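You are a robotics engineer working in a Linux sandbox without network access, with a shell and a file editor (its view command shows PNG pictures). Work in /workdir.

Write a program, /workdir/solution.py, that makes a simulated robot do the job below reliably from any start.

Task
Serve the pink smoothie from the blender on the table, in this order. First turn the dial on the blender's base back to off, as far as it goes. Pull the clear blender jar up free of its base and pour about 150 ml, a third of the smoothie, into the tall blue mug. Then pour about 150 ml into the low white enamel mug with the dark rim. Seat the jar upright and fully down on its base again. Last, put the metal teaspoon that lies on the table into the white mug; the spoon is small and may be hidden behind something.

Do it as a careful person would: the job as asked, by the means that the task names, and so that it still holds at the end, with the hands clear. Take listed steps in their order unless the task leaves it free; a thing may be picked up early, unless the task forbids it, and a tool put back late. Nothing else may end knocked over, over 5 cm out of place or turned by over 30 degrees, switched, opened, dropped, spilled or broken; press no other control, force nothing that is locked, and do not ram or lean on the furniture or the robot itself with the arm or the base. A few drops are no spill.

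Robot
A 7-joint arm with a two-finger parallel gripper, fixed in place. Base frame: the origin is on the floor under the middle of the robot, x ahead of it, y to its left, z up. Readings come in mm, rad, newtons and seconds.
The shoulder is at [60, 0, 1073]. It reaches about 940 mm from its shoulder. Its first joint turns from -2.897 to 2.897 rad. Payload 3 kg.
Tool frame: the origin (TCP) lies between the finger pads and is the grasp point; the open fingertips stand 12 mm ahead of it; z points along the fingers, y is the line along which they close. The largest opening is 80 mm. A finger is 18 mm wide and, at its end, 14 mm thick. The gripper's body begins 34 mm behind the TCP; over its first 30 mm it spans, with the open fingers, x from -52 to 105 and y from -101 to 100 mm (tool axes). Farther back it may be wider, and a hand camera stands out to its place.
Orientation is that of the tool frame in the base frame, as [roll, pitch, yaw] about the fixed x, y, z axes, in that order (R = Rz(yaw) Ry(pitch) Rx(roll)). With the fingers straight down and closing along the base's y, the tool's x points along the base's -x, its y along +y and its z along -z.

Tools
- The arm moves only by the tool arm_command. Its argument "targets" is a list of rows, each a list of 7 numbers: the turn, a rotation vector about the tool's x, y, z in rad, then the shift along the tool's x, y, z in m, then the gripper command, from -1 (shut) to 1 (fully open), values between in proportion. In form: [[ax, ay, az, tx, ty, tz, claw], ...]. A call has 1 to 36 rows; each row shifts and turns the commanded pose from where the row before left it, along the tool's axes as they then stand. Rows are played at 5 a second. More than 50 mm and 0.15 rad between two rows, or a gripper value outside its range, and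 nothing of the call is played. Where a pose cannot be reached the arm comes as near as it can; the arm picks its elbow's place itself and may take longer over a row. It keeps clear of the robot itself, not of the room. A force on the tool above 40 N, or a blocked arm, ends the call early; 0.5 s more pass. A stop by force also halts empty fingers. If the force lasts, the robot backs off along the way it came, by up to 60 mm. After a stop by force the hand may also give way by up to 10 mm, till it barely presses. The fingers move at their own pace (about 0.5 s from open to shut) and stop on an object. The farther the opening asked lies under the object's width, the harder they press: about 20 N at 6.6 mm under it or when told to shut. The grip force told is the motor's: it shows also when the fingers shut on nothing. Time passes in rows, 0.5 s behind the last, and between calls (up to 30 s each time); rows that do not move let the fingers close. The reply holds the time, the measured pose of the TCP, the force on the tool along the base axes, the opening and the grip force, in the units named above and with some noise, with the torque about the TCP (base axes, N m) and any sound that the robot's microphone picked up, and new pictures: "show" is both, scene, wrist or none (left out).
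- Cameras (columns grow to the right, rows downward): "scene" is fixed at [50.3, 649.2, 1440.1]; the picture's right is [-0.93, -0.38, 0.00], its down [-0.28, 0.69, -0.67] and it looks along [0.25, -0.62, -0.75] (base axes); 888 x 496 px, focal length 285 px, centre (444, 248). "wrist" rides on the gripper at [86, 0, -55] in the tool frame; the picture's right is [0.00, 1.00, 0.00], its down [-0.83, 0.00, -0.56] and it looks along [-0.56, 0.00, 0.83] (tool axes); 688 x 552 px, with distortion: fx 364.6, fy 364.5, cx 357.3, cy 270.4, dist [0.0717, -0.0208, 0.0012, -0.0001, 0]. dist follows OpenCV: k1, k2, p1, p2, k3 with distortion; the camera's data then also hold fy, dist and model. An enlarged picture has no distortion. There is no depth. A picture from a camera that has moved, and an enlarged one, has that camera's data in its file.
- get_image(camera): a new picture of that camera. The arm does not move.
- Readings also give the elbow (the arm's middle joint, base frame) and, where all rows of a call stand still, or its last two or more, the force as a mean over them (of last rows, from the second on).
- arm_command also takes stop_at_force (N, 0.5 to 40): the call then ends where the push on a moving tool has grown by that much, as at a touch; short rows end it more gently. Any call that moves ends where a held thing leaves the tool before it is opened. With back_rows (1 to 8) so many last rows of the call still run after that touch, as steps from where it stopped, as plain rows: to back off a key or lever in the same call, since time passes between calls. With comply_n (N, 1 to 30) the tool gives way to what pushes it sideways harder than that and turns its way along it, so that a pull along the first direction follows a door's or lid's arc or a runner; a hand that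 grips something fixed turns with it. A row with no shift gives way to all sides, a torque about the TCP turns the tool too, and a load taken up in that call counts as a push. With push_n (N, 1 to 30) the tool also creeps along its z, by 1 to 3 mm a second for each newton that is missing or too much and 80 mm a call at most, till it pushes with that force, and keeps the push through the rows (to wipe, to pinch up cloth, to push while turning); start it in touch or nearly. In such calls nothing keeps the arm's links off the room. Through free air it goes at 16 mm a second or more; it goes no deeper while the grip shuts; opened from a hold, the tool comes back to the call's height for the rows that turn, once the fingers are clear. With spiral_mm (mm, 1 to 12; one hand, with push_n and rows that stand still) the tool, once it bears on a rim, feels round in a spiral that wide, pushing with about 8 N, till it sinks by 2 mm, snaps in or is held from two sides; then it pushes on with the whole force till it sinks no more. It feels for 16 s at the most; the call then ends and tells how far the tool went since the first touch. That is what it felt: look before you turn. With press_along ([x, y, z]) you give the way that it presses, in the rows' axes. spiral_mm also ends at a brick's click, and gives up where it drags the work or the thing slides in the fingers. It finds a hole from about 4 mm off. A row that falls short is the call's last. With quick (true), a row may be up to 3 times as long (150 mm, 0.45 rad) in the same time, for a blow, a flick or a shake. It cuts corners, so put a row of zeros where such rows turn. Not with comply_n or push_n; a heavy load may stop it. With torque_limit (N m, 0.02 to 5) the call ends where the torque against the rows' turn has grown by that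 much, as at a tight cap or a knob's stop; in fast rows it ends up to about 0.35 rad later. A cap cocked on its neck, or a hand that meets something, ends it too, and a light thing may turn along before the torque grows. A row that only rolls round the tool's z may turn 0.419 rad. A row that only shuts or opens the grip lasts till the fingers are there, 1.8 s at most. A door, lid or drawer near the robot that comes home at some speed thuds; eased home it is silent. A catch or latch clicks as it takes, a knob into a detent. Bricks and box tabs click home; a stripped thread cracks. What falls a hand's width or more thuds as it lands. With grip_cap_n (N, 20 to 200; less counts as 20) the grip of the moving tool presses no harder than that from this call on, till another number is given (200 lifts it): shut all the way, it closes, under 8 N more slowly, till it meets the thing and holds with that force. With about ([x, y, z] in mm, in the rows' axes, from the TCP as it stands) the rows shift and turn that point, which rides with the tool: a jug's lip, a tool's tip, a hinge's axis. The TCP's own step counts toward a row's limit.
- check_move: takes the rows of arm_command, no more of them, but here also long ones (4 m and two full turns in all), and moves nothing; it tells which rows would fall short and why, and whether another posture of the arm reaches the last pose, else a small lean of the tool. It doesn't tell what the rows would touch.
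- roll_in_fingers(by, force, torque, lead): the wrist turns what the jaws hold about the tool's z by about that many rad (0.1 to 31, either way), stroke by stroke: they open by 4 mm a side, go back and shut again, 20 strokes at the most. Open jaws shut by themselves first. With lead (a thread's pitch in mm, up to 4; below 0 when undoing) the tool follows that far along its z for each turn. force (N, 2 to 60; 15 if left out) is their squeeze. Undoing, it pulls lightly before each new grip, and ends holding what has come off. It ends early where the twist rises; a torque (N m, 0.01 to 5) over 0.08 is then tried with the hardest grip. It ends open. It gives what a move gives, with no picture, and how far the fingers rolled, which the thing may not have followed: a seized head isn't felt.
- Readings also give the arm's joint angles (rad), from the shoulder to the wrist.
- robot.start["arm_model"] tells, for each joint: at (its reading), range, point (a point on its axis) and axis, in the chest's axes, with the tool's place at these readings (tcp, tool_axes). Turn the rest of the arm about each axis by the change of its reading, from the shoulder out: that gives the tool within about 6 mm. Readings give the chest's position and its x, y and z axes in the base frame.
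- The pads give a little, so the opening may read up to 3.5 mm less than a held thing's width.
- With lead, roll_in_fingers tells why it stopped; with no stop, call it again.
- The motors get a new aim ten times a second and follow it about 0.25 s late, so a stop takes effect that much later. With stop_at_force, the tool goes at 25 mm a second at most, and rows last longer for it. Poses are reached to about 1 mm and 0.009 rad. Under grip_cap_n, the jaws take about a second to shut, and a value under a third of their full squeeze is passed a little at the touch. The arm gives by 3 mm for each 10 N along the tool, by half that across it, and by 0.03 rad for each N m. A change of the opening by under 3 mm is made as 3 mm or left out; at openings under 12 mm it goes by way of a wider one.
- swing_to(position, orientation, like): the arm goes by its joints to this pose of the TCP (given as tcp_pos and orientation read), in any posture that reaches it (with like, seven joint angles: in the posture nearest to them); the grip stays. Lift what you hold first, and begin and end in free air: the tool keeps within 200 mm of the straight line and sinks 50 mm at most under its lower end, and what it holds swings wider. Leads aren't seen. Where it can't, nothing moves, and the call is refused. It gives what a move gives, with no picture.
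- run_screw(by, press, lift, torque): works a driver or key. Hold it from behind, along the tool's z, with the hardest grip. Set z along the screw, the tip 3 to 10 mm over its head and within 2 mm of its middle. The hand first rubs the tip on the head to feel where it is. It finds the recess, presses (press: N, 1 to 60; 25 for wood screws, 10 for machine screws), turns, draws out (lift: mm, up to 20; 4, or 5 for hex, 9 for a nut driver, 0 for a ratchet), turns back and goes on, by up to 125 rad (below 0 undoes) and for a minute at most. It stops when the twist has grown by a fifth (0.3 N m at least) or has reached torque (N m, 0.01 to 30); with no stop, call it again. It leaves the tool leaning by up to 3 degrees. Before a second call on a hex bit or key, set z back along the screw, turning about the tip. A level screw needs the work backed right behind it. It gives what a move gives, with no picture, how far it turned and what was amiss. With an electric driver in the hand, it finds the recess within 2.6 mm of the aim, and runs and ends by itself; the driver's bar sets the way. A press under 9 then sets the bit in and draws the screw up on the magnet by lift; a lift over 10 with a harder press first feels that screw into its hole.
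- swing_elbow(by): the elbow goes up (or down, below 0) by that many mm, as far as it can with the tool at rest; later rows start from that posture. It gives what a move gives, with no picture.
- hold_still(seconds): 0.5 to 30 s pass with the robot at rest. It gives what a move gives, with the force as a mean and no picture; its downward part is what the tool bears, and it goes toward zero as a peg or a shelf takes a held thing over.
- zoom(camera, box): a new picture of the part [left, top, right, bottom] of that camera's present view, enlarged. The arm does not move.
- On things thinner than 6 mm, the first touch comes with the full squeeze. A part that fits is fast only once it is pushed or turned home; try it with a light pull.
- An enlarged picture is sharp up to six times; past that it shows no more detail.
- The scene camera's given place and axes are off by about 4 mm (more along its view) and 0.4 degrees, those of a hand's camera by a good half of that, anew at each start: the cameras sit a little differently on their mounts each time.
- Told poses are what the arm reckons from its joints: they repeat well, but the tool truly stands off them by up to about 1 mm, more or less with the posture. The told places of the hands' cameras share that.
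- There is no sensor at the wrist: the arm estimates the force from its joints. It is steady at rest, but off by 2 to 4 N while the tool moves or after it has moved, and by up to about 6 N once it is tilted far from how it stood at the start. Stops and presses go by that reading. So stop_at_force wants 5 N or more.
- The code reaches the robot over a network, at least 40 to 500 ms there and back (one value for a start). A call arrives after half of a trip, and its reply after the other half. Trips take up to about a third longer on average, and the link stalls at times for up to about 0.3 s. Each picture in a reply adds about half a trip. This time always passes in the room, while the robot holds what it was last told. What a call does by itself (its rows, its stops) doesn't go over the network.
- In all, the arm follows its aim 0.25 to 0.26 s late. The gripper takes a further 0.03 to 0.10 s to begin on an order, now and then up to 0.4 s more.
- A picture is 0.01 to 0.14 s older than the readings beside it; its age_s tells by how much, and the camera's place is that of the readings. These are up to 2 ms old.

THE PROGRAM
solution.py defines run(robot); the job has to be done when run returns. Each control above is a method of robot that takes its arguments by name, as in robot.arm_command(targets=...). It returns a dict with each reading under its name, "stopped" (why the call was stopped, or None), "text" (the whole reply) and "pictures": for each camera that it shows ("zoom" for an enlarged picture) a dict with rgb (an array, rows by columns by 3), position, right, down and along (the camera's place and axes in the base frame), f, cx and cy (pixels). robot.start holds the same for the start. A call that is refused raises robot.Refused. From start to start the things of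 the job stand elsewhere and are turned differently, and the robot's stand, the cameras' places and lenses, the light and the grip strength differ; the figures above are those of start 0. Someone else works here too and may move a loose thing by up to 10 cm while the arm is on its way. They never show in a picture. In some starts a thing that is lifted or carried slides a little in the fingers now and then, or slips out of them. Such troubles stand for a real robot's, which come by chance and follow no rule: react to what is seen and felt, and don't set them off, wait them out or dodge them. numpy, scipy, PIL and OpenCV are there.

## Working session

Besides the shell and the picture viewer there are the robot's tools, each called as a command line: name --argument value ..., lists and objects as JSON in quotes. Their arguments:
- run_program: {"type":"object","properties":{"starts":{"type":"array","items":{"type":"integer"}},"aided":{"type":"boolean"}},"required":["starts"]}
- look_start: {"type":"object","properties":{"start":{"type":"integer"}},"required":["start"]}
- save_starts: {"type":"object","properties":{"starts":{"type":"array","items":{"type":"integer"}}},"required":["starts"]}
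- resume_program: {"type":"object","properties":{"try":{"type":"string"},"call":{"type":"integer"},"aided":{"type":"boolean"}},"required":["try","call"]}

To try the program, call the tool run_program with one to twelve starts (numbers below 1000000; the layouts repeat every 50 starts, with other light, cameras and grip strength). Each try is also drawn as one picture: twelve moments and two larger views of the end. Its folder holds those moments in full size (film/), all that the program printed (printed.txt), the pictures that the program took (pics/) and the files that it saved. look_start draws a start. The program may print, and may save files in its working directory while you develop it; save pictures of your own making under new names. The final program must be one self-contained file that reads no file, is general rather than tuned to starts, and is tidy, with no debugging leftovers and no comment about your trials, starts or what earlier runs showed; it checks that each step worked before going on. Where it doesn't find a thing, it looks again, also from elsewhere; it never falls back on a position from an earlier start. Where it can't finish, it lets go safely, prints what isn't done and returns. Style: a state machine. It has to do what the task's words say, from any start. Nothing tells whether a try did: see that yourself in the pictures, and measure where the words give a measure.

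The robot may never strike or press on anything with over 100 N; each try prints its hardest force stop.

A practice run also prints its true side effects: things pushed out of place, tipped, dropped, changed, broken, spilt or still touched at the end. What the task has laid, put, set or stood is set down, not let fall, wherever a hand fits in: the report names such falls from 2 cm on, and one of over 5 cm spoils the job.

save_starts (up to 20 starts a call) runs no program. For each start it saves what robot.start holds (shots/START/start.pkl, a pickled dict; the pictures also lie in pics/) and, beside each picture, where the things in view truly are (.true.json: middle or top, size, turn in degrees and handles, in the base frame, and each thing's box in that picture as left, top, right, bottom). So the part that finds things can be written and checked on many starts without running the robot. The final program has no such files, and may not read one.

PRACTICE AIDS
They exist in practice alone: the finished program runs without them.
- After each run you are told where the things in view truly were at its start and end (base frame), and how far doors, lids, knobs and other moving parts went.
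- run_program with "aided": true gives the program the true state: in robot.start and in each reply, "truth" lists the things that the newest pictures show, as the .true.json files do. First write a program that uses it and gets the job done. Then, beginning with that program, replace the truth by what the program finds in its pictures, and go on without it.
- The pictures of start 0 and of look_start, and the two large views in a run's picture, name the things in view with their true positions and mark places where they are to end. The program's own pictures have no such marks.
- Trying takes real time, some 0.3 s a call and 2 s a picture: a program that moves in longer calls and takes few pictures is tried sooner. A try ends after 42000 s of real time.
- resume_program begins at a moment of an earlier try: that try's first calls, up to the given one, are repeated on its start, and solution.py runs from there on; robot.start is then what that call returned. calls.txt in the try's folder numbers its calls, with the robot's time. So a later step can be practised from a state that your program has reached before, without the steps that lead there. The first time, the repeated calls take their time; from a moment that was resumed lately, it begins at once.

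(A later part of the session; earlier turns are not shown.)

```bash
cd /workdir; ls; wc -l src/*.py; ls dev; cat src/p00_base.py src/p10_picture.py src/p20_kin.py
```

```text
dev
keep
pics
runs
shots
solution.py
src
start0
t0.txt
tmp
   90 src/p00_base.py
   93 src/p10_picture.py
   84 src/p20_kin.py
  267 src/p30_arm.py
  149 src/p35_jar.py
  301 src/p40_find.py
  175 src/p50_paths.py
  237 src/p60_look.py
  240 src/p70_jar.py
  149 src/p75_spoon.py
  254 src/p80_job.py
 2039 total
data.py
e1.py
e10.py
e11.py
e12.py
e13.py
e2.py
e3.py
e4.py
e5.py
e6.py
e7.py
e8.py
e9.py
ed.py
fake.py
fall.py
h1.py
h2.py
h3.py
h4.py
h5.py
h6.py
jar0.py
jar1.py
jl.sh
kin.py
lg.sh
lib0.py
m1.py
m2.py
m3.py
mk.sh
nojar.py
nopour.py
p1.py
p2.py
p3.py
p4.py
p5.py
p6.py
p7.py
p8.py
peek.py
plan0.py
py.sh
rec.py
s1.py
s2.py
s3.py
sheet.py
show.py
skin.py
slip.py
spy.py
steplift.py
timed.py
v1.py
v10.py
v11.py
v12.py
v13.py
v14.py
v15.py
v16.py
v17.py
v18.py
v19.py
v2.py
v20.py
v21.py
v3.py
v4.py
v5.py
v6.py
v7.py
v8.py
v9.py
vis.py
"""Serve the smoothie: dial off, pour into both mugs, seat the jar, put the spoon into the white mug.

Lengths are in mm and angles in degrees (joints in rad). Places are in the robot's base frame.
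A pose is a pair (position, rotation matrix).
"""
import warnings
from collections import Counter
from contextlib import contextmanager, suppress
from dataclasses import dataclass, replace
from enum import Enum, auto
from itertools import chain, product

import cv2
import numpy as np
from scipy.optimize import brentq, minimize
from scipy.spatial.transform import Rotation as Rot

X, Y, UP = np.eye(3)
TABLE = 760.0


class Trouble(Exception):
    """A step did not work out."""


# ---------------------------------------------------------------- geometry

def unit(v):
    v = np.asarray(v, float)
    return v / np.linalg.norm(v, axis=-1, keepdims=True)


def heading(angle):
    angle = np.radians(angle)
    return np.stack([np.cos(angle), np.sin(angle), 0 * angle], -1)


def bearing(v):
    return np.degrees(np.arctan2(v[..., 1], v[..., 0]))


def wrap(angle):
    return (angle + 180) % 360 - 180


def apart(a, b):
    """The distance between two places, seen from above."""
    return np.linalg.norm(np.asarray(a)[..., :2] - np.asarray(b)[..., :2], axis=-1)


def turn(axis, angle):
    return Rot.from_rotvec(np.multiply.outer(np.radians(angle), unit(axis))).as_matrix()


def frame(z, x):
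    z = unit(z)
    x = unit(x - z * (x @ z))
    return np.column_stack([x, np.cross(z, x), z])


def circle(count):
    return heading(np.arange(count) * 360 / count)


def offset(a, b):
    """The turn (a rotation vector, in rad) and the shift from pose a to pose b, along the axes of a."""
    return Rot.from_matrix(a[1].T @ b[1]).as_rotvec(), (b[0] - a[0]) @ a[1]


def between(a, b, step, swing):
    """Evenly spaced poses that lead from pose a to pose b."""
    spin, shift = offset(a, b)
    count = int(max(np.linalg.norm(shift) / step, np.degrees(np.linalg.norm(spin)) / swing)) + 1
    return [(a[0] + (b[0] - a[0]) * s, a[1] @ Rot.from_rotvec(spin * s).as_matrix())
            for s in np.arange(1, count + 1) / count]


def ramp(value, low, high):
    return np.clip((value - low) / (high - low), 0, 1)


def refine(score, start, steps, rounds=300):
    """The nearest peak of a score, and its height."""
    start = np.asarray(start, float)
    simplex = start + np.vstack([np.zeros(len(start)), np.diag(steps)])
    best = minimize(lambda v: -score(v), start, method='Nelder-Mead',
                    options={'initial_simplex': simplex, 'xatol': 0.03, 'fatol': 1e-4, 'maxfev': rounds})
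    return best.x, -best.fun


# ---------------------------------------------------------------- pictures

CAMERA_AT = np.array([85.6, 0.0, -54.6])
CAMERA_AXES = turn(Y, -34.23) @ turn(UP, 90)
FINGER_SLOPE = 0.2  # the fingers may hide whatever lies farther below the hand camera's axis


class Picture:
    """A picture with its camera, read at places in the room."""

    def __init__(self, data, on_hand=True, mount_error=(0, 0, 0)):
        self.rgb = np.asarray(data['rgb'], np.float32)
        self.axes = np.column_stack([data['right'], data['down'], data['along']])
        facing = self.axes @ CAMERA_AXES.T
        self.tool = data['position'] - facing @ CAMERA_AT, facing
        self.eye = data['position'] + facing @ mount_error
        self.focal = np.array([data['f'], data.get('fy') or data['f']], float)
        self.centre = np.array([data['cx'], data['cy']], float)
        self.lens = data.get('dist')
        self.size = np.array(self.rgb.shape[1::-1])
        self.on_hand = on_hand

    def pixels(self, points):
        ray = (points - self.eye) @ self.axes
        slope = ray[..., :2] / np.maximum(ray[..., 2:], 1e-3)
        if self.lens is not None:
            k1, k2, p1, p2 = self.lens[:4]
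            x, y = slope[..., 0], slope[..., 1]
            r2 = np.minimum(x * x + y * y, 2.2)
            gain = 1 + k1 * r2 + k2 * r2 * r2
            slope = np.stack([x * gain + 2 * p1 * x * y + p2 * (r2 + 2 * x * x),
                              y * gain + p1 * (r2 + 2 * y * y) + 2 * p2 * x * y], -1)
        return self.centre + self.focal * slope

    def shows(self, points, past_fingers=True):
        pixels = self.pixels(points)
        inside = ((pixels > 2) & (pixels < self.size - 2)).all(-1)
        if self.on_hand and past_fingers:
            inside &= pixels[..., 1] < self.centre[1] + self.focal[1] * FINGER_SLOPE
        return inside

    def scale(self, point):
        """Pixels per mm at a place."""
        return self.focal[0] / max((point - self.eye) @ self.axes[:, 2], 1.0)

    def blurred(self, sigma):
        return cv2.GaussianBlur(self.rgb, (0, 0), max(sigma, 0.5))

    def sample(self, points, image=None):
        return read(self.rgb if image is None else image, self.pixels(points))


def read(image, pixels):
    """An image's values at any array of pixel places."""
    flat = np.clip(pixels.reshape(-1, 2) - 0.5, -1e4, 1e4).astype(np.float32)
    padded = np.pad(flat, ((0, 1024 - len(flat) % 1024), (0, 0))).reshape(-1, 1024, 2)
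    values = cv2.remap(image, padded, None, cv2.INTER_LINEAR, borderMode=cv2.BORDER_REPLICATE)
    return values.reshape(-1, *image.shape[2:])[:len(flat)].reshape(*pixels.shape[:-1], *image.shape[2:])


def grid(centre, reach, step):
    """A level square of places round a centre; its rows run along y and its columns along x."""
    span = np.arange(-int(reach / step), int(reach / step) + 1) * step
    x, y = np.meshgrid(span, span)
    return centre + np.stack([x, y, 0 * x], -1)


def map_reader(places, values):
    """A function that reads values, given on a grid of places, at any other places."""
    step = apart(places[0, 0], places[0, 1])
    return lambda at: read(values, (at - places[0, 0])[..., :2] / step + 0.5)


def disc(radius):
    return cv2.getStructuringElement(cv2.MORPH_ELLIPSE, (int(radius) * 2 + 1,) * 2)


def mount_error(picture, opening):
    """How far the hand camera sits off its told place, from the seams between the white fingers and their dark pads."""
    at, facing = picture.tool
    seam = np.vstack([np.linspace((9, 9.1, 9), (9, 9.1, -5), 14), np.linspace((8, 7.6, -6), (-7, 7.6, -6), 7)])
    seam = seam + Y * opening / 2
    light = picture.blurred(1).mean(-1)

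    def score(error, gap=0.3):
        white, dark = (np.vstack([seam + Y * s, (seam + Y * s) * [1, -1, 1]]) for s in (gap, -gap))
        white, dark = (picture.sample(at + (side - error[..., None, :]) @ facing.T, light) for side in (white, dark))
        return (np.tanh((white - dark) / 80) * ramp(white, 60, 200)).mean(-1)

    errors = np.array(list(product(np.arange(-10, 10.1, 0.8), repeat=3)))
    return refine(score, errors[score(errors, 0.6).argmax()], [0.4] * 3)[0]


# ---------------------------------------------------------------- the arm and the room it moves in

HAND_SKIN = np.array(
    [(0, y, -57, 23) for y in range(-84, 85, 21)] + [(0, y, -84, 28) for y in range(-78, 79, 26)]
    + [(0, 0, -140, 52), (0, -70, -122, 32), (0, 70, -122, 32), (-40, 0, -65, 25), (95, 0, -67, 22),
       (60, 0, -85, 12), (0, -15, -22, 15), (0, 15, -22, 15)], float)
WRIST_SKIN = np.array([(0, 0, -190, 54), (0, 0, -250, 54)], float)


class Kinematics:
    """The arm's joints and a skin of spheres, for many postures at once."""

    def __init__(self, start):
        model = start['arm_model']
        chest, axes = np.array(start['chest position']), np.array(start['chest axes'])
        self.home = np.array(model['at'])
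        self.low, self.high = np.array(model['range']).T
        self.points = chest + np.array(model['point']) @ axes
        self.axes = np.array([unit(a) for a in np.array(model['axis']) @ axes])
        self.tcp = np.array(start['tcp_pos'])
        self.tool = Rot.from_euler('xyz', start['orientation']).as_matrix()
        self.cross = np.cross(np.eye(3)[None], self.axes[:, None, :])
        self.shoulder = self.points[1]
        elbow, wrist = self.points[3], self.points[5]
        upper, hinge, fore, side = self.axes[2:6]
        skin = [(2, self.shoulder + upper * s, 62) for s in (130, 200, 270)]
        skin += [(3, elbow + hinge * s, 60) for s in (-55, 0, 55)]
        skin += [(4, wrist - fore * back + side * out, r) for back, out, r in (
            (300, 0, 62), (230, 0, 60), (180, 45, 52), (130, 80, 42), (80, 90, 44), (0, 78, 56), (0, 35, 56))]
        skin += [(5, wrist - side * 5, 54)]
        for link, balls in ((5, WRIST_SKIN), (6, HAND_SKIN)):
            skin += [(link, self.tcp + self.tool @ ball[:3], ball[3]) for ball in balls]
        self.link = np.array([s[0] for s in skin])
        self.hand = self.link == 6
        self.skin = np.array([s[1] for s in skin])
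        self.radii = np.array([s[2] for s in skin], float)

    def links(self, q):
        turn, shift = np.tile(np.eye(3), (len(q), 1, 1)), np.zeros((len(q), 3))
        turns, shifts = [], []
        for k, point, angle in zip(self.cross, self.points, (q - self.home).T):
            angle = angle[:, None, None]
            after = turn @ (np.eye(3) + np.sin(angle) * k + (1 - np.cos(angle)) * (k @ k))
            turn, shift = after, shift + (turn - after) @ point
            turns.append(turn)
            shifts.append(shift)
        return np.stack(turns, 1), np.stack(shifts, 1)

    def tool_pose(self, q):
        turns, shifts = self.links(q)
        return turns[:, 6] @ self.tcp + shifts[:, 6], turns[:, 6] @ self.tool

    def spheres(self, q):
        turns, shifts = self.links(q)
        return np.einsum('nsij,sj->nsi', turns[:, self.link], self.skin) + shifts[:, self.link]

    def solve(self, q, p, R, steps=40):
        """Postures near q that put the tool at (p, R), and which of them got there."""
        for _ in range(steps):
            turns, shifts = self.links(q)
            tcp = turns[:, 6] @ self.tcp + shifts[:, 6]
            twist = Rot.from_matrix(R @ (turns[:, 6] @ self.tool).transpose(0, 2, 1)).as_rotvec()
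            error = np.hstack([(p - tcp) / 300, twist])
            miss = np.linalg.norm(error, axis=1)
            if miss.max() < 1e-3:
                break
            axes = np.einsum('nkij,kj->nki', turns, self.axes)
            points = np.einsum('nkij,kj->nki', turns, self.points) + shifts
            jac = np.concatenate([np.cross(axes, tcp[:, None] - points) / 300, axes], 2)
            for _ in range(2):
                gram = jac.transpose(0, 2, 1) @ jac + 2e-3 * np.eye(6)
                step = (jac @ np.linalg.solve(gram, error[..., None]))[..., 0]
                stuck = ((q <= self.low) & (step < 0)) | ((q >= self.high) & (step > 0))
                jac = jac * ~stuck[..., None]
            step *= np.minimum(1, 0.4 / np.maximum(np.abs(step).max(1, keepdims=True), 1e-9))
            q = np.clip(q + step, self.low, self.high)
        return q, miss < 4e-3

    def slack(self, q):
        """How far the postures are from the joints' stops and from a stretched elbow, in rad."""
        return np.minimum(np.minimum(q - self.low, self.high - q).min(-1), q[..., 3] - 0.55)

    def seeds(self, count, rng):
        return rng.uniform(self.low, self.high, (count, 7)) * [0.6, 0.8, 0.7, 1, 0.9, 1, 1]
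```

```bash
cd /workdir; cat src/p30_arm.py src/p50_paths.py
```

```text
class Room:
    """What the arm keeps clear of: known things as upright cylinders, unknown ones as a bank round the job."""

    MAST = np.array([(-165, 165, 45, 0, 1500), (-125, 157, 85, 1480, 1650), (60, 0, 85, 0, 1120)], float)
    WAYS = circle(48)[:, :2]

    def __init__(self):
        self.things = {}
        self.ground = {'robot': (0, 0, 330)}
        self.clutter = None  # a function that tells how deep places lie in unknown things that were seen

    def put(self, name, *cylinders):
        """Each cylinder is (place, radius, height over the table of its foot, and of its top)."""
        self.things[name] = [(*at[:2], radius, TABLE + foot, TABLE + top) for at, radius, foot, top in cylinders]

    def clear_ground(self, name, at, radius):
        self.ground[name] = (*at[:2], radius)

    @contextmanager
    def without(self, name):
        parts = self.things.pop(name, [])
        try:
            yield
        finally:
            self.things[name] = parts

    def beyond(self, points):
        """How far places lie outside the ground that the things of the job and the robot span."""
        discs = np.array(list(self.ground.values()), float)
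        edge = (discs[:, :2] @ self.WAYS.T + discs[:, 2:]).max(0)
        return (points[..., :2] @ self.WAYS.T - edge).max(-1)

    def to_things(self, points, ignore=()):
        cylinders = [c for name, parts in self.things.items() if name not in ignore for c in parts]
        gaps = to_cylinders(points, cylinders) if cylinders else np.full(points.shape[:-1], np.inf)
        return np.minimum(gaps, to_bank(points, self.clutter(points))) if self.clutter else gaps

    def gaps(self, points, ignore=()):
        height = points[..., 2] - TABLE
        bank = np.maximum(to_bank(points, self.beyond(points)), height - (300 if self.things else 365))
        flat = 0 if 'flat things' in ignore else 28
        return np.minimum(np.minimum(height - flat, bank), self.to_things(points, ignore))

    def in_sight(self, eye, targets, ignore=(), margin=0):
        return np.all([self.to_things(targets + share * (eye - targets), ignore) > margin
                       for share in np.linspace(0.01, 0.8, 30)], 0)


def to_bank(points, depth):
    """The distance to things of unknown height, for places that lie so far past their edge."""
    return np.maximum(-depth, (points[..., 2] - TABLE - 110 - depth) / 1.4)


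def to_cylinders(points, cylinders):
    cylinders = np.asarray(cylinders)
    side = apart(points[..., None, :], cylinders) - cylinders[:, 2]
    over = np.maximum(points[..., None, 2] - cylinders[:, 4], cylinders[:, 3] - points[..., None, 2])
    return (np.hypot(np.maximum(side, 0), np.maximum(over, 0)) + np.minimum(np.maximum(side, over), 0)).min(-1)


NO_LOAD = np.zeros((0, 4))


class Arm:
    """Moves, grips and looks."""

    def __init__(self, robot, room):
        self.robot, self.room = robot, room
        self.state = robot.start
        self.kin = Kinematics(robot.start)
        self.rng = np.random.default_rng(1)
        self.opening = float(np.clip(self.width, 0, 80))
        self.first_view = Picture(robot.start['pictures']['wrist'])
        self.mount_errors = [mount_error(self.first_view, self.width)]
        self.load = NO_LOAD  # spheres round what the hand holds, in the tool's frame

    @property
    def pose(self):
        return np.array(self.state['tcp_pos'], float), Rot.from_euler('xyz', self.state['orientation']).as_matrix()

    @property
    def joints(self):
        return np.array(self.state['joint angles'], float)

    @property
    def width(self):
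        return self.state['grip_width']

    def call(self, tool, **arguments):
        reply = getattr(self.robot, tool)(**arguments)
        if 'tcp_pos' in reply:
            self.state = reply
        return reply

    def play(self, rows, **options):
        """Plays rows of (turn, shift in mm); tells why they were stopped, if they were."""
        rows = [[*map(float, spin), *map(float, shift / 1000), self.opening / 40 - 1] for spin, shift in rows]
        return self.call('arm_command', targets=rows, **options)['stopped']

    def follow(self, poses, speed=150.0, spin=35.0, rest=0, **options):
        """Takes the tool through poses at no more than speed (mm/s) and spin (degrees/s); tells what stopped it."""
        steps = [self.pose]
        for goal in poses:
            steps += between(steps[-1], goal, speed / 5, spin / 5)
        steps += steps[-1:] * rest
        for first in range(0, len(steps) - 1, 36):
            leg = steps[first:first + 37]
            stopped = self.play([offset(a, b) for a, b in zip(leg, leg[1:])], **options)
            if stopped:
                return stopped
            if (np.linalg.norm(offset(self.pose, leg[-1]), axis=1) > (0.12, 15)).any():
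                return 'the arm fell short'
        return None

    def move(self, poses, **options):
        """Follows poses that should be free."""
        stopped = self.follow(poses, **options)
        if stopped:
            raise Trouble(stopped)

    def touch(self, pose, force=7):
        """Creeps to a pose, or till the tool meets something; tells how far short of it the tool stays."""
        self.follow([pose], speed=8, stop_at_force=force)
        return np.linalg.norm(self.pose[0] - pose[0])

    @contextmanager
    def way_back(self, *poses):
        """Backs out through these poses if there is trouble."""
        try:
            yield
        except Trouble:
            self.follow(poses, speed=60, spin=20)
            raise

    def grip(self, opening, rows=2, **options):
        self.opening = float(opening)
        self.play([np.zeros((2, 3))] * rows, **options)
        return self.width

    @contextmanager
    def loaded(self, load):
        """Plans as if the hand held another load."""
        real, self.load = self.load, load
        try:
            yield
        finally:
            self.load = real

    def clearance(self, postures, ignore=()):
        """The least gap between the arm and the room; only the hand and its load may come near what is ignored."""
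        balls, radii, hand = self.kin.spheres(postures), self.kin.radii, self.kin.hand
        at, facing = self.kin.tool_pose(postures)
        load = at[:, None] + self.load[:, :3] @ facing.transpose(0, 2, 1)
        return np.hstack([self.room.gaps(balls[:, ~hand]) - radii[~hand],
                          self.room.gaps(balls[:, hand], ignore) - radii[hand],
                          self.room.gaps(load, (*ignore, 'flat things')) - self.load[:, 3],
                          to_cylinders(balls[:, 6:], Room.MAST) - radii[6:] - 10,
                          to_cylinders(balls[:, :6], Room.MAST[:2]) - radii[:6] - 10]).min(1)

    def rehearse(self, postures, paths, which, ignore=()):
        """Follows paths in thought, one from each posture; tells the room left on each, and its postures."""
        at, facing = (np.array([[pose[part] for pose in path] for path in paths])[which] for part in (0, 1))
        margin, postures, traces = np.full(len(which), np.inf), postures.copy(), []
        for step in range(at.shape[1]):
            live = np.flatnonzero(margin > -20)
            if len(live):
                postures[live], reached = self.kin.solve(postures[live], at[live, step], facing[live, step], 10)
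                room = np.minimum(self.clearance(postures[live], ignore), self.kin.slack(postures[live]) * 130)
                margin[live] = np.minimum(margin[live], np.where(reached, room, -100))
            traces.append(postures.copy())
        return margin, np.stack(traces, 1)

    def options(self, paths, ignore=(), tries=8):
        """Ways to follow some paths: the number of the path, the room left on it and the postures along it."""
        which = np.repeat(np.arange(len(paths)), tries)
        seeds = self.kin.seeds(len(which), self.rng)
        seeds[::tries] = self.joints
        first, _ = self.kin.solve(seeds, *(np.array([path[0][part] for path in paths])[which] for part in (0, 1)))
        return which, *self.rehearse(first, paths, which, ignore)

    def way_is_free(self, a, b, need):
        line = np.linspace(a, b, int(np.abs(a - b).max() / 0.05) + 2)
        return self.clearance(line).min() >= need and self.kin.tool_pose(line)[1][:, 2, 2].max() < 0.45

    def ways(self, goal):
        """Free ways through the joints' space to a posture, the shorter ones first."""
        here = self.joints
        need = min(35, self.clearance(np.array([here, goal])).min() - 3)
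        if self.way_is_free(here, goal, need):
            yield [goal]
        scatter = self.rng.normal(size=(600, 7)) * np.linspace(0.1, 1.0, 600)[:, None]
        vias = np.clip((here + goal) / 2 + scatter, self.kin.low + 0.2, self.kin.high - 0.2)
        for via in vias[(self.clearance(vias) > 50) & (self.kin.slack(vias) > 0.1)][:120]:
            if self.way_is_free(here, via, need) and self.way_is_free(via, goal, need):
                yield [via, goal]

    def swing(self, posture):
        at, facing = self.kin.tool_pose(posture[None])
        with warnings.catch_warnings():
            warnings.simplefilter('ignore')
            angles = Rot.from_matrix(facing[0]).as_euler('xyz')
        try:
            reply = self.call('swing_to', position=at[0].tolist(), orientation=angles.tolist(), like=posture.tolist())
        except self.robot.Refused:
            return False
        if reply['stopped']:
            raise Trouble('the arm met something on its way')
        return True

    def travel(self, goal):
        """Goes to a posture by the joints; tells whether there was a way."""
        for attempt in range(4):
            way = next(self.ways(goal), None)
            if way is None:
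                return False
            stops = []
            for a, b in zip([self.joints] + way, way):
                stops += list(np.linspace(a, b, int(np.abs(a - b).max() * (attempt + 1) / 1.5) + 2)[1:])
            if all(self.swing(stop) for stop in stops):
                return True
        return False

    def take(self, which, margin, traces, costs=0.0, need=8):
        """Goes to the start of the handiest of some options, and tells the number of its path; None if none has room."""
        cost = costs + 0.7 * np.linalg.norm(traces[:, 0] - self.joints, axis=1) + 60 / np.clip(margin, 1, 60)
        for k in [k for k in np.argsort(cost) if margin[k] > need][:6]:
            if self.travel(traces[k, 0]):
                return which[k]
        return None

    def go_to_start(self, paths, costs=0.0, ignore=(), need=8, tries=8):
        """Goes to the first pose of the handiest of some paths, and tells its number; None if none has room."""
        if not paths:
            return None
        which, margin, traces = self.options(paths, ignore, tries)
        return self.take(which, margin, traces, np.broadcast_to(costs, len(paths))[which], need)

    def aim(self, target, eyes, costs=0.0):
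        """Points the hand camera at a target from one of some places; tells whether it could."""
        rolls = circle(8)
        paths = []
        for eye, top in product(eyes, rolls):
            facing = frame(target - eye, top + UP * 0.01) @ turn(Y, 21)
            paths.append([(eye - facing @ CAMERA_AT, facing)])
        costs = np.repeat(np.broadcast_to(costs, len(eyes)), len(rolls))
        return self.go_to_start(paths, costs, need=25) is not None

    def picture(self, camera='wrist'):
        data = self.call('get_image', camera=camera)['pictures'][camera]
        if camera != 'wrist':
            return Picture(data, on_hand=False)
        if len(self.mount_errors) < 5 and self.width > 75:
            self.mount_errors.append(mount_error(Picture(data), self.width))
        return Picture(data, mount_error=np.median(self.mount_errors, 0))

    def close_up(self, target, reach):
        """An enlarged picture from the hand of what lies within reach of a target."""
        at, facing = self.pose
        view, target = self.first_view, self.first_view.tool[0] + self.first_view.tool[1] @ ((target - at) @ facing)
        half = np.minimum(max(reach * view.scale(target), 46) * view.size / view.size[1], view.size / 2)
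        middle = np.clip(view.pixels(target), half, view.size - half)
        reply = self.call('zoom', camera='wrist', box=[int(v) for v in (*(middle - half), *(middle + half))])
        return Picture(reply['pictures']['zoom'], mount_error=np.median(self.mount_errors, 0))


# ---------------------------------------------------------------- paths for the work

def backed(pose, by):
    """A pose drawn back along the fingers."""
    return pose[0] - pose[1][:, 2] * by, pose[1]


def moved(pose, by):
    return pose[0] + by, pose[1]


def dial_push(dial, angle, slope, gap=0.0):
    """The pose of the shut fingers against the tail of the dial's ridge, when the dial stands at an angle."""
    at, (_, up, out) = dial[0], dial[1].T
    above = turn(out, 22) @ up
    sink = np.radians(slope)
    facing = frame(-out * np.cos(sink) - above * np.sin(sink), out)
    touch = at - turn(out, -angle) @ up * 12 + turn(out, 90 - angle) @ up * (5 + gap)
    corner = touch + 7 * (above / np.tan(sink) - out)
    return corner - np.cross(above, out) * 14 + facing @ [9, 0, -10], facing


def dial_path(dial, angle, slope):
    """Poses far from the dial, near it, and then along the arc till past its stop."""
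    near = dial_push(dial, angle, slope, 8)
    far = moved(near, dial[1][:, 2] * 45 + UP * 110)
    return [far, moved(near, dial[1][:, 2] * 25 + UP * 20), near] + [
        dial_push(dial, a, slope) for a in np.linspace(angle, -12, 5)]


def mug_path(mug, goal, way, side, lift):
    """Poses that pinch a mug's rim on one side, set the mug down at a goal and leave it."""
    pinch = mug.top + heading(way) * (mug.radius - 2) - UP * 5, frame(-UP, heading(way + 90 * side))
    there = moved(pinch, goal - mug.at)
    return [moved(pinch, UP * 70), pinch, moved(pinch, UP * lift), moved(there, UP * lift), there, moved(there, UP * 70)]


DEPTH = -3.0  # of the handle's bar out of the pads' middle; so it has further to slide before it is lost
PINCH = np.array([BAR - DEPTH, 0, 125.0])  # where the jar is held, in its frame
LIFT_TILT = 21.5  # tipped this far, the jar props its handle's lower corner on the hand
CARRY_HEIGHT = 200.0  # of the jar's lowest point over the table
JAR_SKIN = np.vstack([np.c_[circle(8) * 38 + UP * 12, [14] * 8], [(0, 0, 58, 60), (0, 0, 105, 64), (0, 0, 150, 67)],
                      np.c_[circle(10) * 56 + UP * 190, [13] * 10], np.c_[circle(16) * 68 + UP * 217, [7] * 16]])


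def pinching(jar, pinch, way, lean):
    """The tool's pose with its pads at a place on the jar, its fingers along a way and raised by a lean."""
    facing = turn(UP, way) @ turn(Y, -lean) @ frame(X, UP)
    return backed((jar[0] + jar[1] @ pinch, facing), 3)


def rocking_path(seat, way, pinch, tilts, leans):
    """The tool's poses while the jar rocks on its seat from one tilt to another and the tool's lean changes too."""
    return [pinching(rocked(seat, way, tilt), pinch, way, lean)
            for tilt, lean in zip(np.linspace(*tilts, 5), np.linspace(*leans, 5))]


def lift_path(seat, way, lean, tilt=0.0):
    """Poses beside the jar, before its handle, on it, while the jar tips, and with the jar lifted."""
    last = max(tilt, LIFT_TILT)
    rocking = rocking_path(seat, way, PINCH, (tilt, last), (lean, propped_lean(PINCH[2], DEPTH) - last))
    back = -heading(way)
    beside = seat + back * 207 + UP * 185, frame(-back, UP)
    return [beside, moved(rocking[0], back * 45), *rocking, moved(rocking[-1], back * 3 + UP * (CARRY_HEIGHT - SEAT))]


def lip_rise(tilt):
    """The height of the tipped jar's lip over its lowest point."""
    return (turn(Y, tilt) @ (LIP - X * wall(0)))[2]


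def carried(stance):
    """The jar's pose for a stance: its lip's x and y, its lowest point's height over the table, its way and tilt."""
    x, y, low, way, tilt = stance
    axes = jar_axes(way, tilt)
    return np.array([x, y, TABLE + low + lip_rise(tilt)]) - axes @ LIP, axes


def stance_of(jar):
    foot, axes = jar
    lip, tilt = foot + axes @ LIP, np.degrees(np.arccos(axes[2, 2]))
    return np.array([*lip[:2], lip[2] - TABLE - lip_rise(tilt), bearing(axes[:, 0]), tilt])


def stances_through(stances, count):
    """So many stances on each leg from one stance to the next; the wrist, far behind the lip, goes straight."""
    def shifted(stance, by):
        return stance + np.r_[heading(stance[3]) * by, 0, 0]

    stances = np.array(stances)
    stances[:, 3] = np.unwrap(stances[:, 3], period=360)
    wrists = [shifted(stance, -400) for stance in stances]
    return [shifted(s, 400) for a, b in zip(wrists, wrists[1:]) for s in np.linspace(a, b, count + 1)[1:]]


def holding(jar, hold):
    """The tool's pose for a pose of the jar, with the jar held so in the tool's frame."""
    facing = jar[1] @ hold[1].T
    return jar[0] - facing @ hold[0], facing


def squared(hold):
    """The same hold, with the round jar's x across the line of the pinch, so that the pinch stays level."""
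    return hold[0], frame(hold[1][:, 2], np.cross(hold[1][:, 2], Y))


def over_mug(mug, way, tilt, onset, short=12.0, aside=0.0):
    """The stance for pouring; before the flow sets in, the jar's foot stays as high as it is then."""
    lip = mug.at - heading(way) * short + heading(way + 90) * aside
    return np.array([*lip[:2], mug.height + 22 - lip_rise(max(tilt, onset)), way, tilt])


def pour_stances(mug, way, onset, last):
    """Stances high over a mug, for a look at it, ready to pour, at the onset of the flow and at its end."""
    look = over_mug(mug, way, onset - 11, onset, 25, 50) + [0, 0, 15, 0, 0]
    return [np.r_[mug.at[:2], CARRY_HEIGHT, way, 50], look,
            *(over_mug(mug, way, tilt, onset) for tilt in (onset - 5, onset, last))]


def smoothie_volume(tilt, level):
    """The ml in the tipped jar under a surface that lies so high over the middle of its foot."""
    z, x = np.meshgrid(np.arange(18.5, JAR_HEIGHT), np.arange(-74.5, 75))
    depth = level - z * np.cos(np.radians(tilt)) + x * np.sin(np.radians(tilt))
    return (2 * np.sqrt(np.maximum(bore(z) ** 2 - x ** 2, 0)) * ramp(depth, -0.5, 0.5)).sum() / 1000


def kept_at(tilt):
    """The ml that stay in the jar at a tilt; the thick smoothie stands a little over the lip."""
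    return smoothie_volume(tilt, (turn(Y, tilt) @ (LIP - X * 3))[2] + np.interp(tilt, (74.5, 79), (3.0, 2.25)))


def tilt_that_keeps(volume):
    return brentq(lambda tilt: kept_at(tilt) - np.clip(volume, 30, 800), 40, 100, xtol=0.01)


def in_tool(skin, hold):
    """Spheres round a thing, in the frame of the tool that holds it so."""
    return np.column_stack([hold[0] + skin[:, :3] @ hold[1].T, skin[:, 3]])


SPOON_SKIN = np.array([(x, 0, 8, r) for x, r in ((-64, 6), (-40, 6), (-15, 6), (10, 6), (35, 14), (56, 14))], float)


def spoon_pinch(place, lean, side):
    """The pose that pinches the spoon's handle, in the frame of the lying spoon.

    The hand leans toward the handle's end; its camera is over the bowl (side 1) or away from it (side -1).
    """
    facing = turn(Y, -lean) @ frame(-UP, X * side)
    return backed((X * place + UP * 9 * np.sin(np.radians(lean)), facing), 12)


def spoon_pick_path(at, way, grip):
    """Poses down to the handle of the lying spoon."""
    tcp, facing = spoon_pinch(*grip)
    pose = at + turn(UP, way) @ tcp, turn(UP, way) @ facing
    return [moved(pose, UP * 150), moved(pose, UP * 30), pose]


def spoon_drag_path(spot, shift, spin, way, lean, side):
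    """Poses that bring the shut fingertips down on a spot of the spoon, shift and spin it, and leave it."""
    tcp, facing = spoon_pinch(9 * np.cos(np.radians(lean)) * np.sign(lean), lean, side)
    press, there = ((at + turn(UP, w) @ tcp + UP * 3, turn(UP, w) @ facing)
                    for at, w in ((spot, way), (spot + shift, way + spin)))
    return [moved(press, UP * 110), moved(press, UP * 17), press, there, moved(there, UP * 110)]


def spoon_drop_path(mug, way, slope, grip):
    """Poses with the spoon's tip high over a mug, near its floor, just over it, and with the hand drawn back."""
    axes = turn(UP, way) @ turn(Y, slope)
    tip = mug.at + heading(way) * 0.62 * (90 - slope) + UP * (mug.floor + 4)
    tcp, facing = spoon_pinch(*grip)
    pose = tip + axes @ (tcp - X * 70), axes @ facing
    return [moved(pose, UP * (mug.height + 30)), moved(pose, UP * 20), pose, moved(backed(pose, 30), UP * 70)]
```

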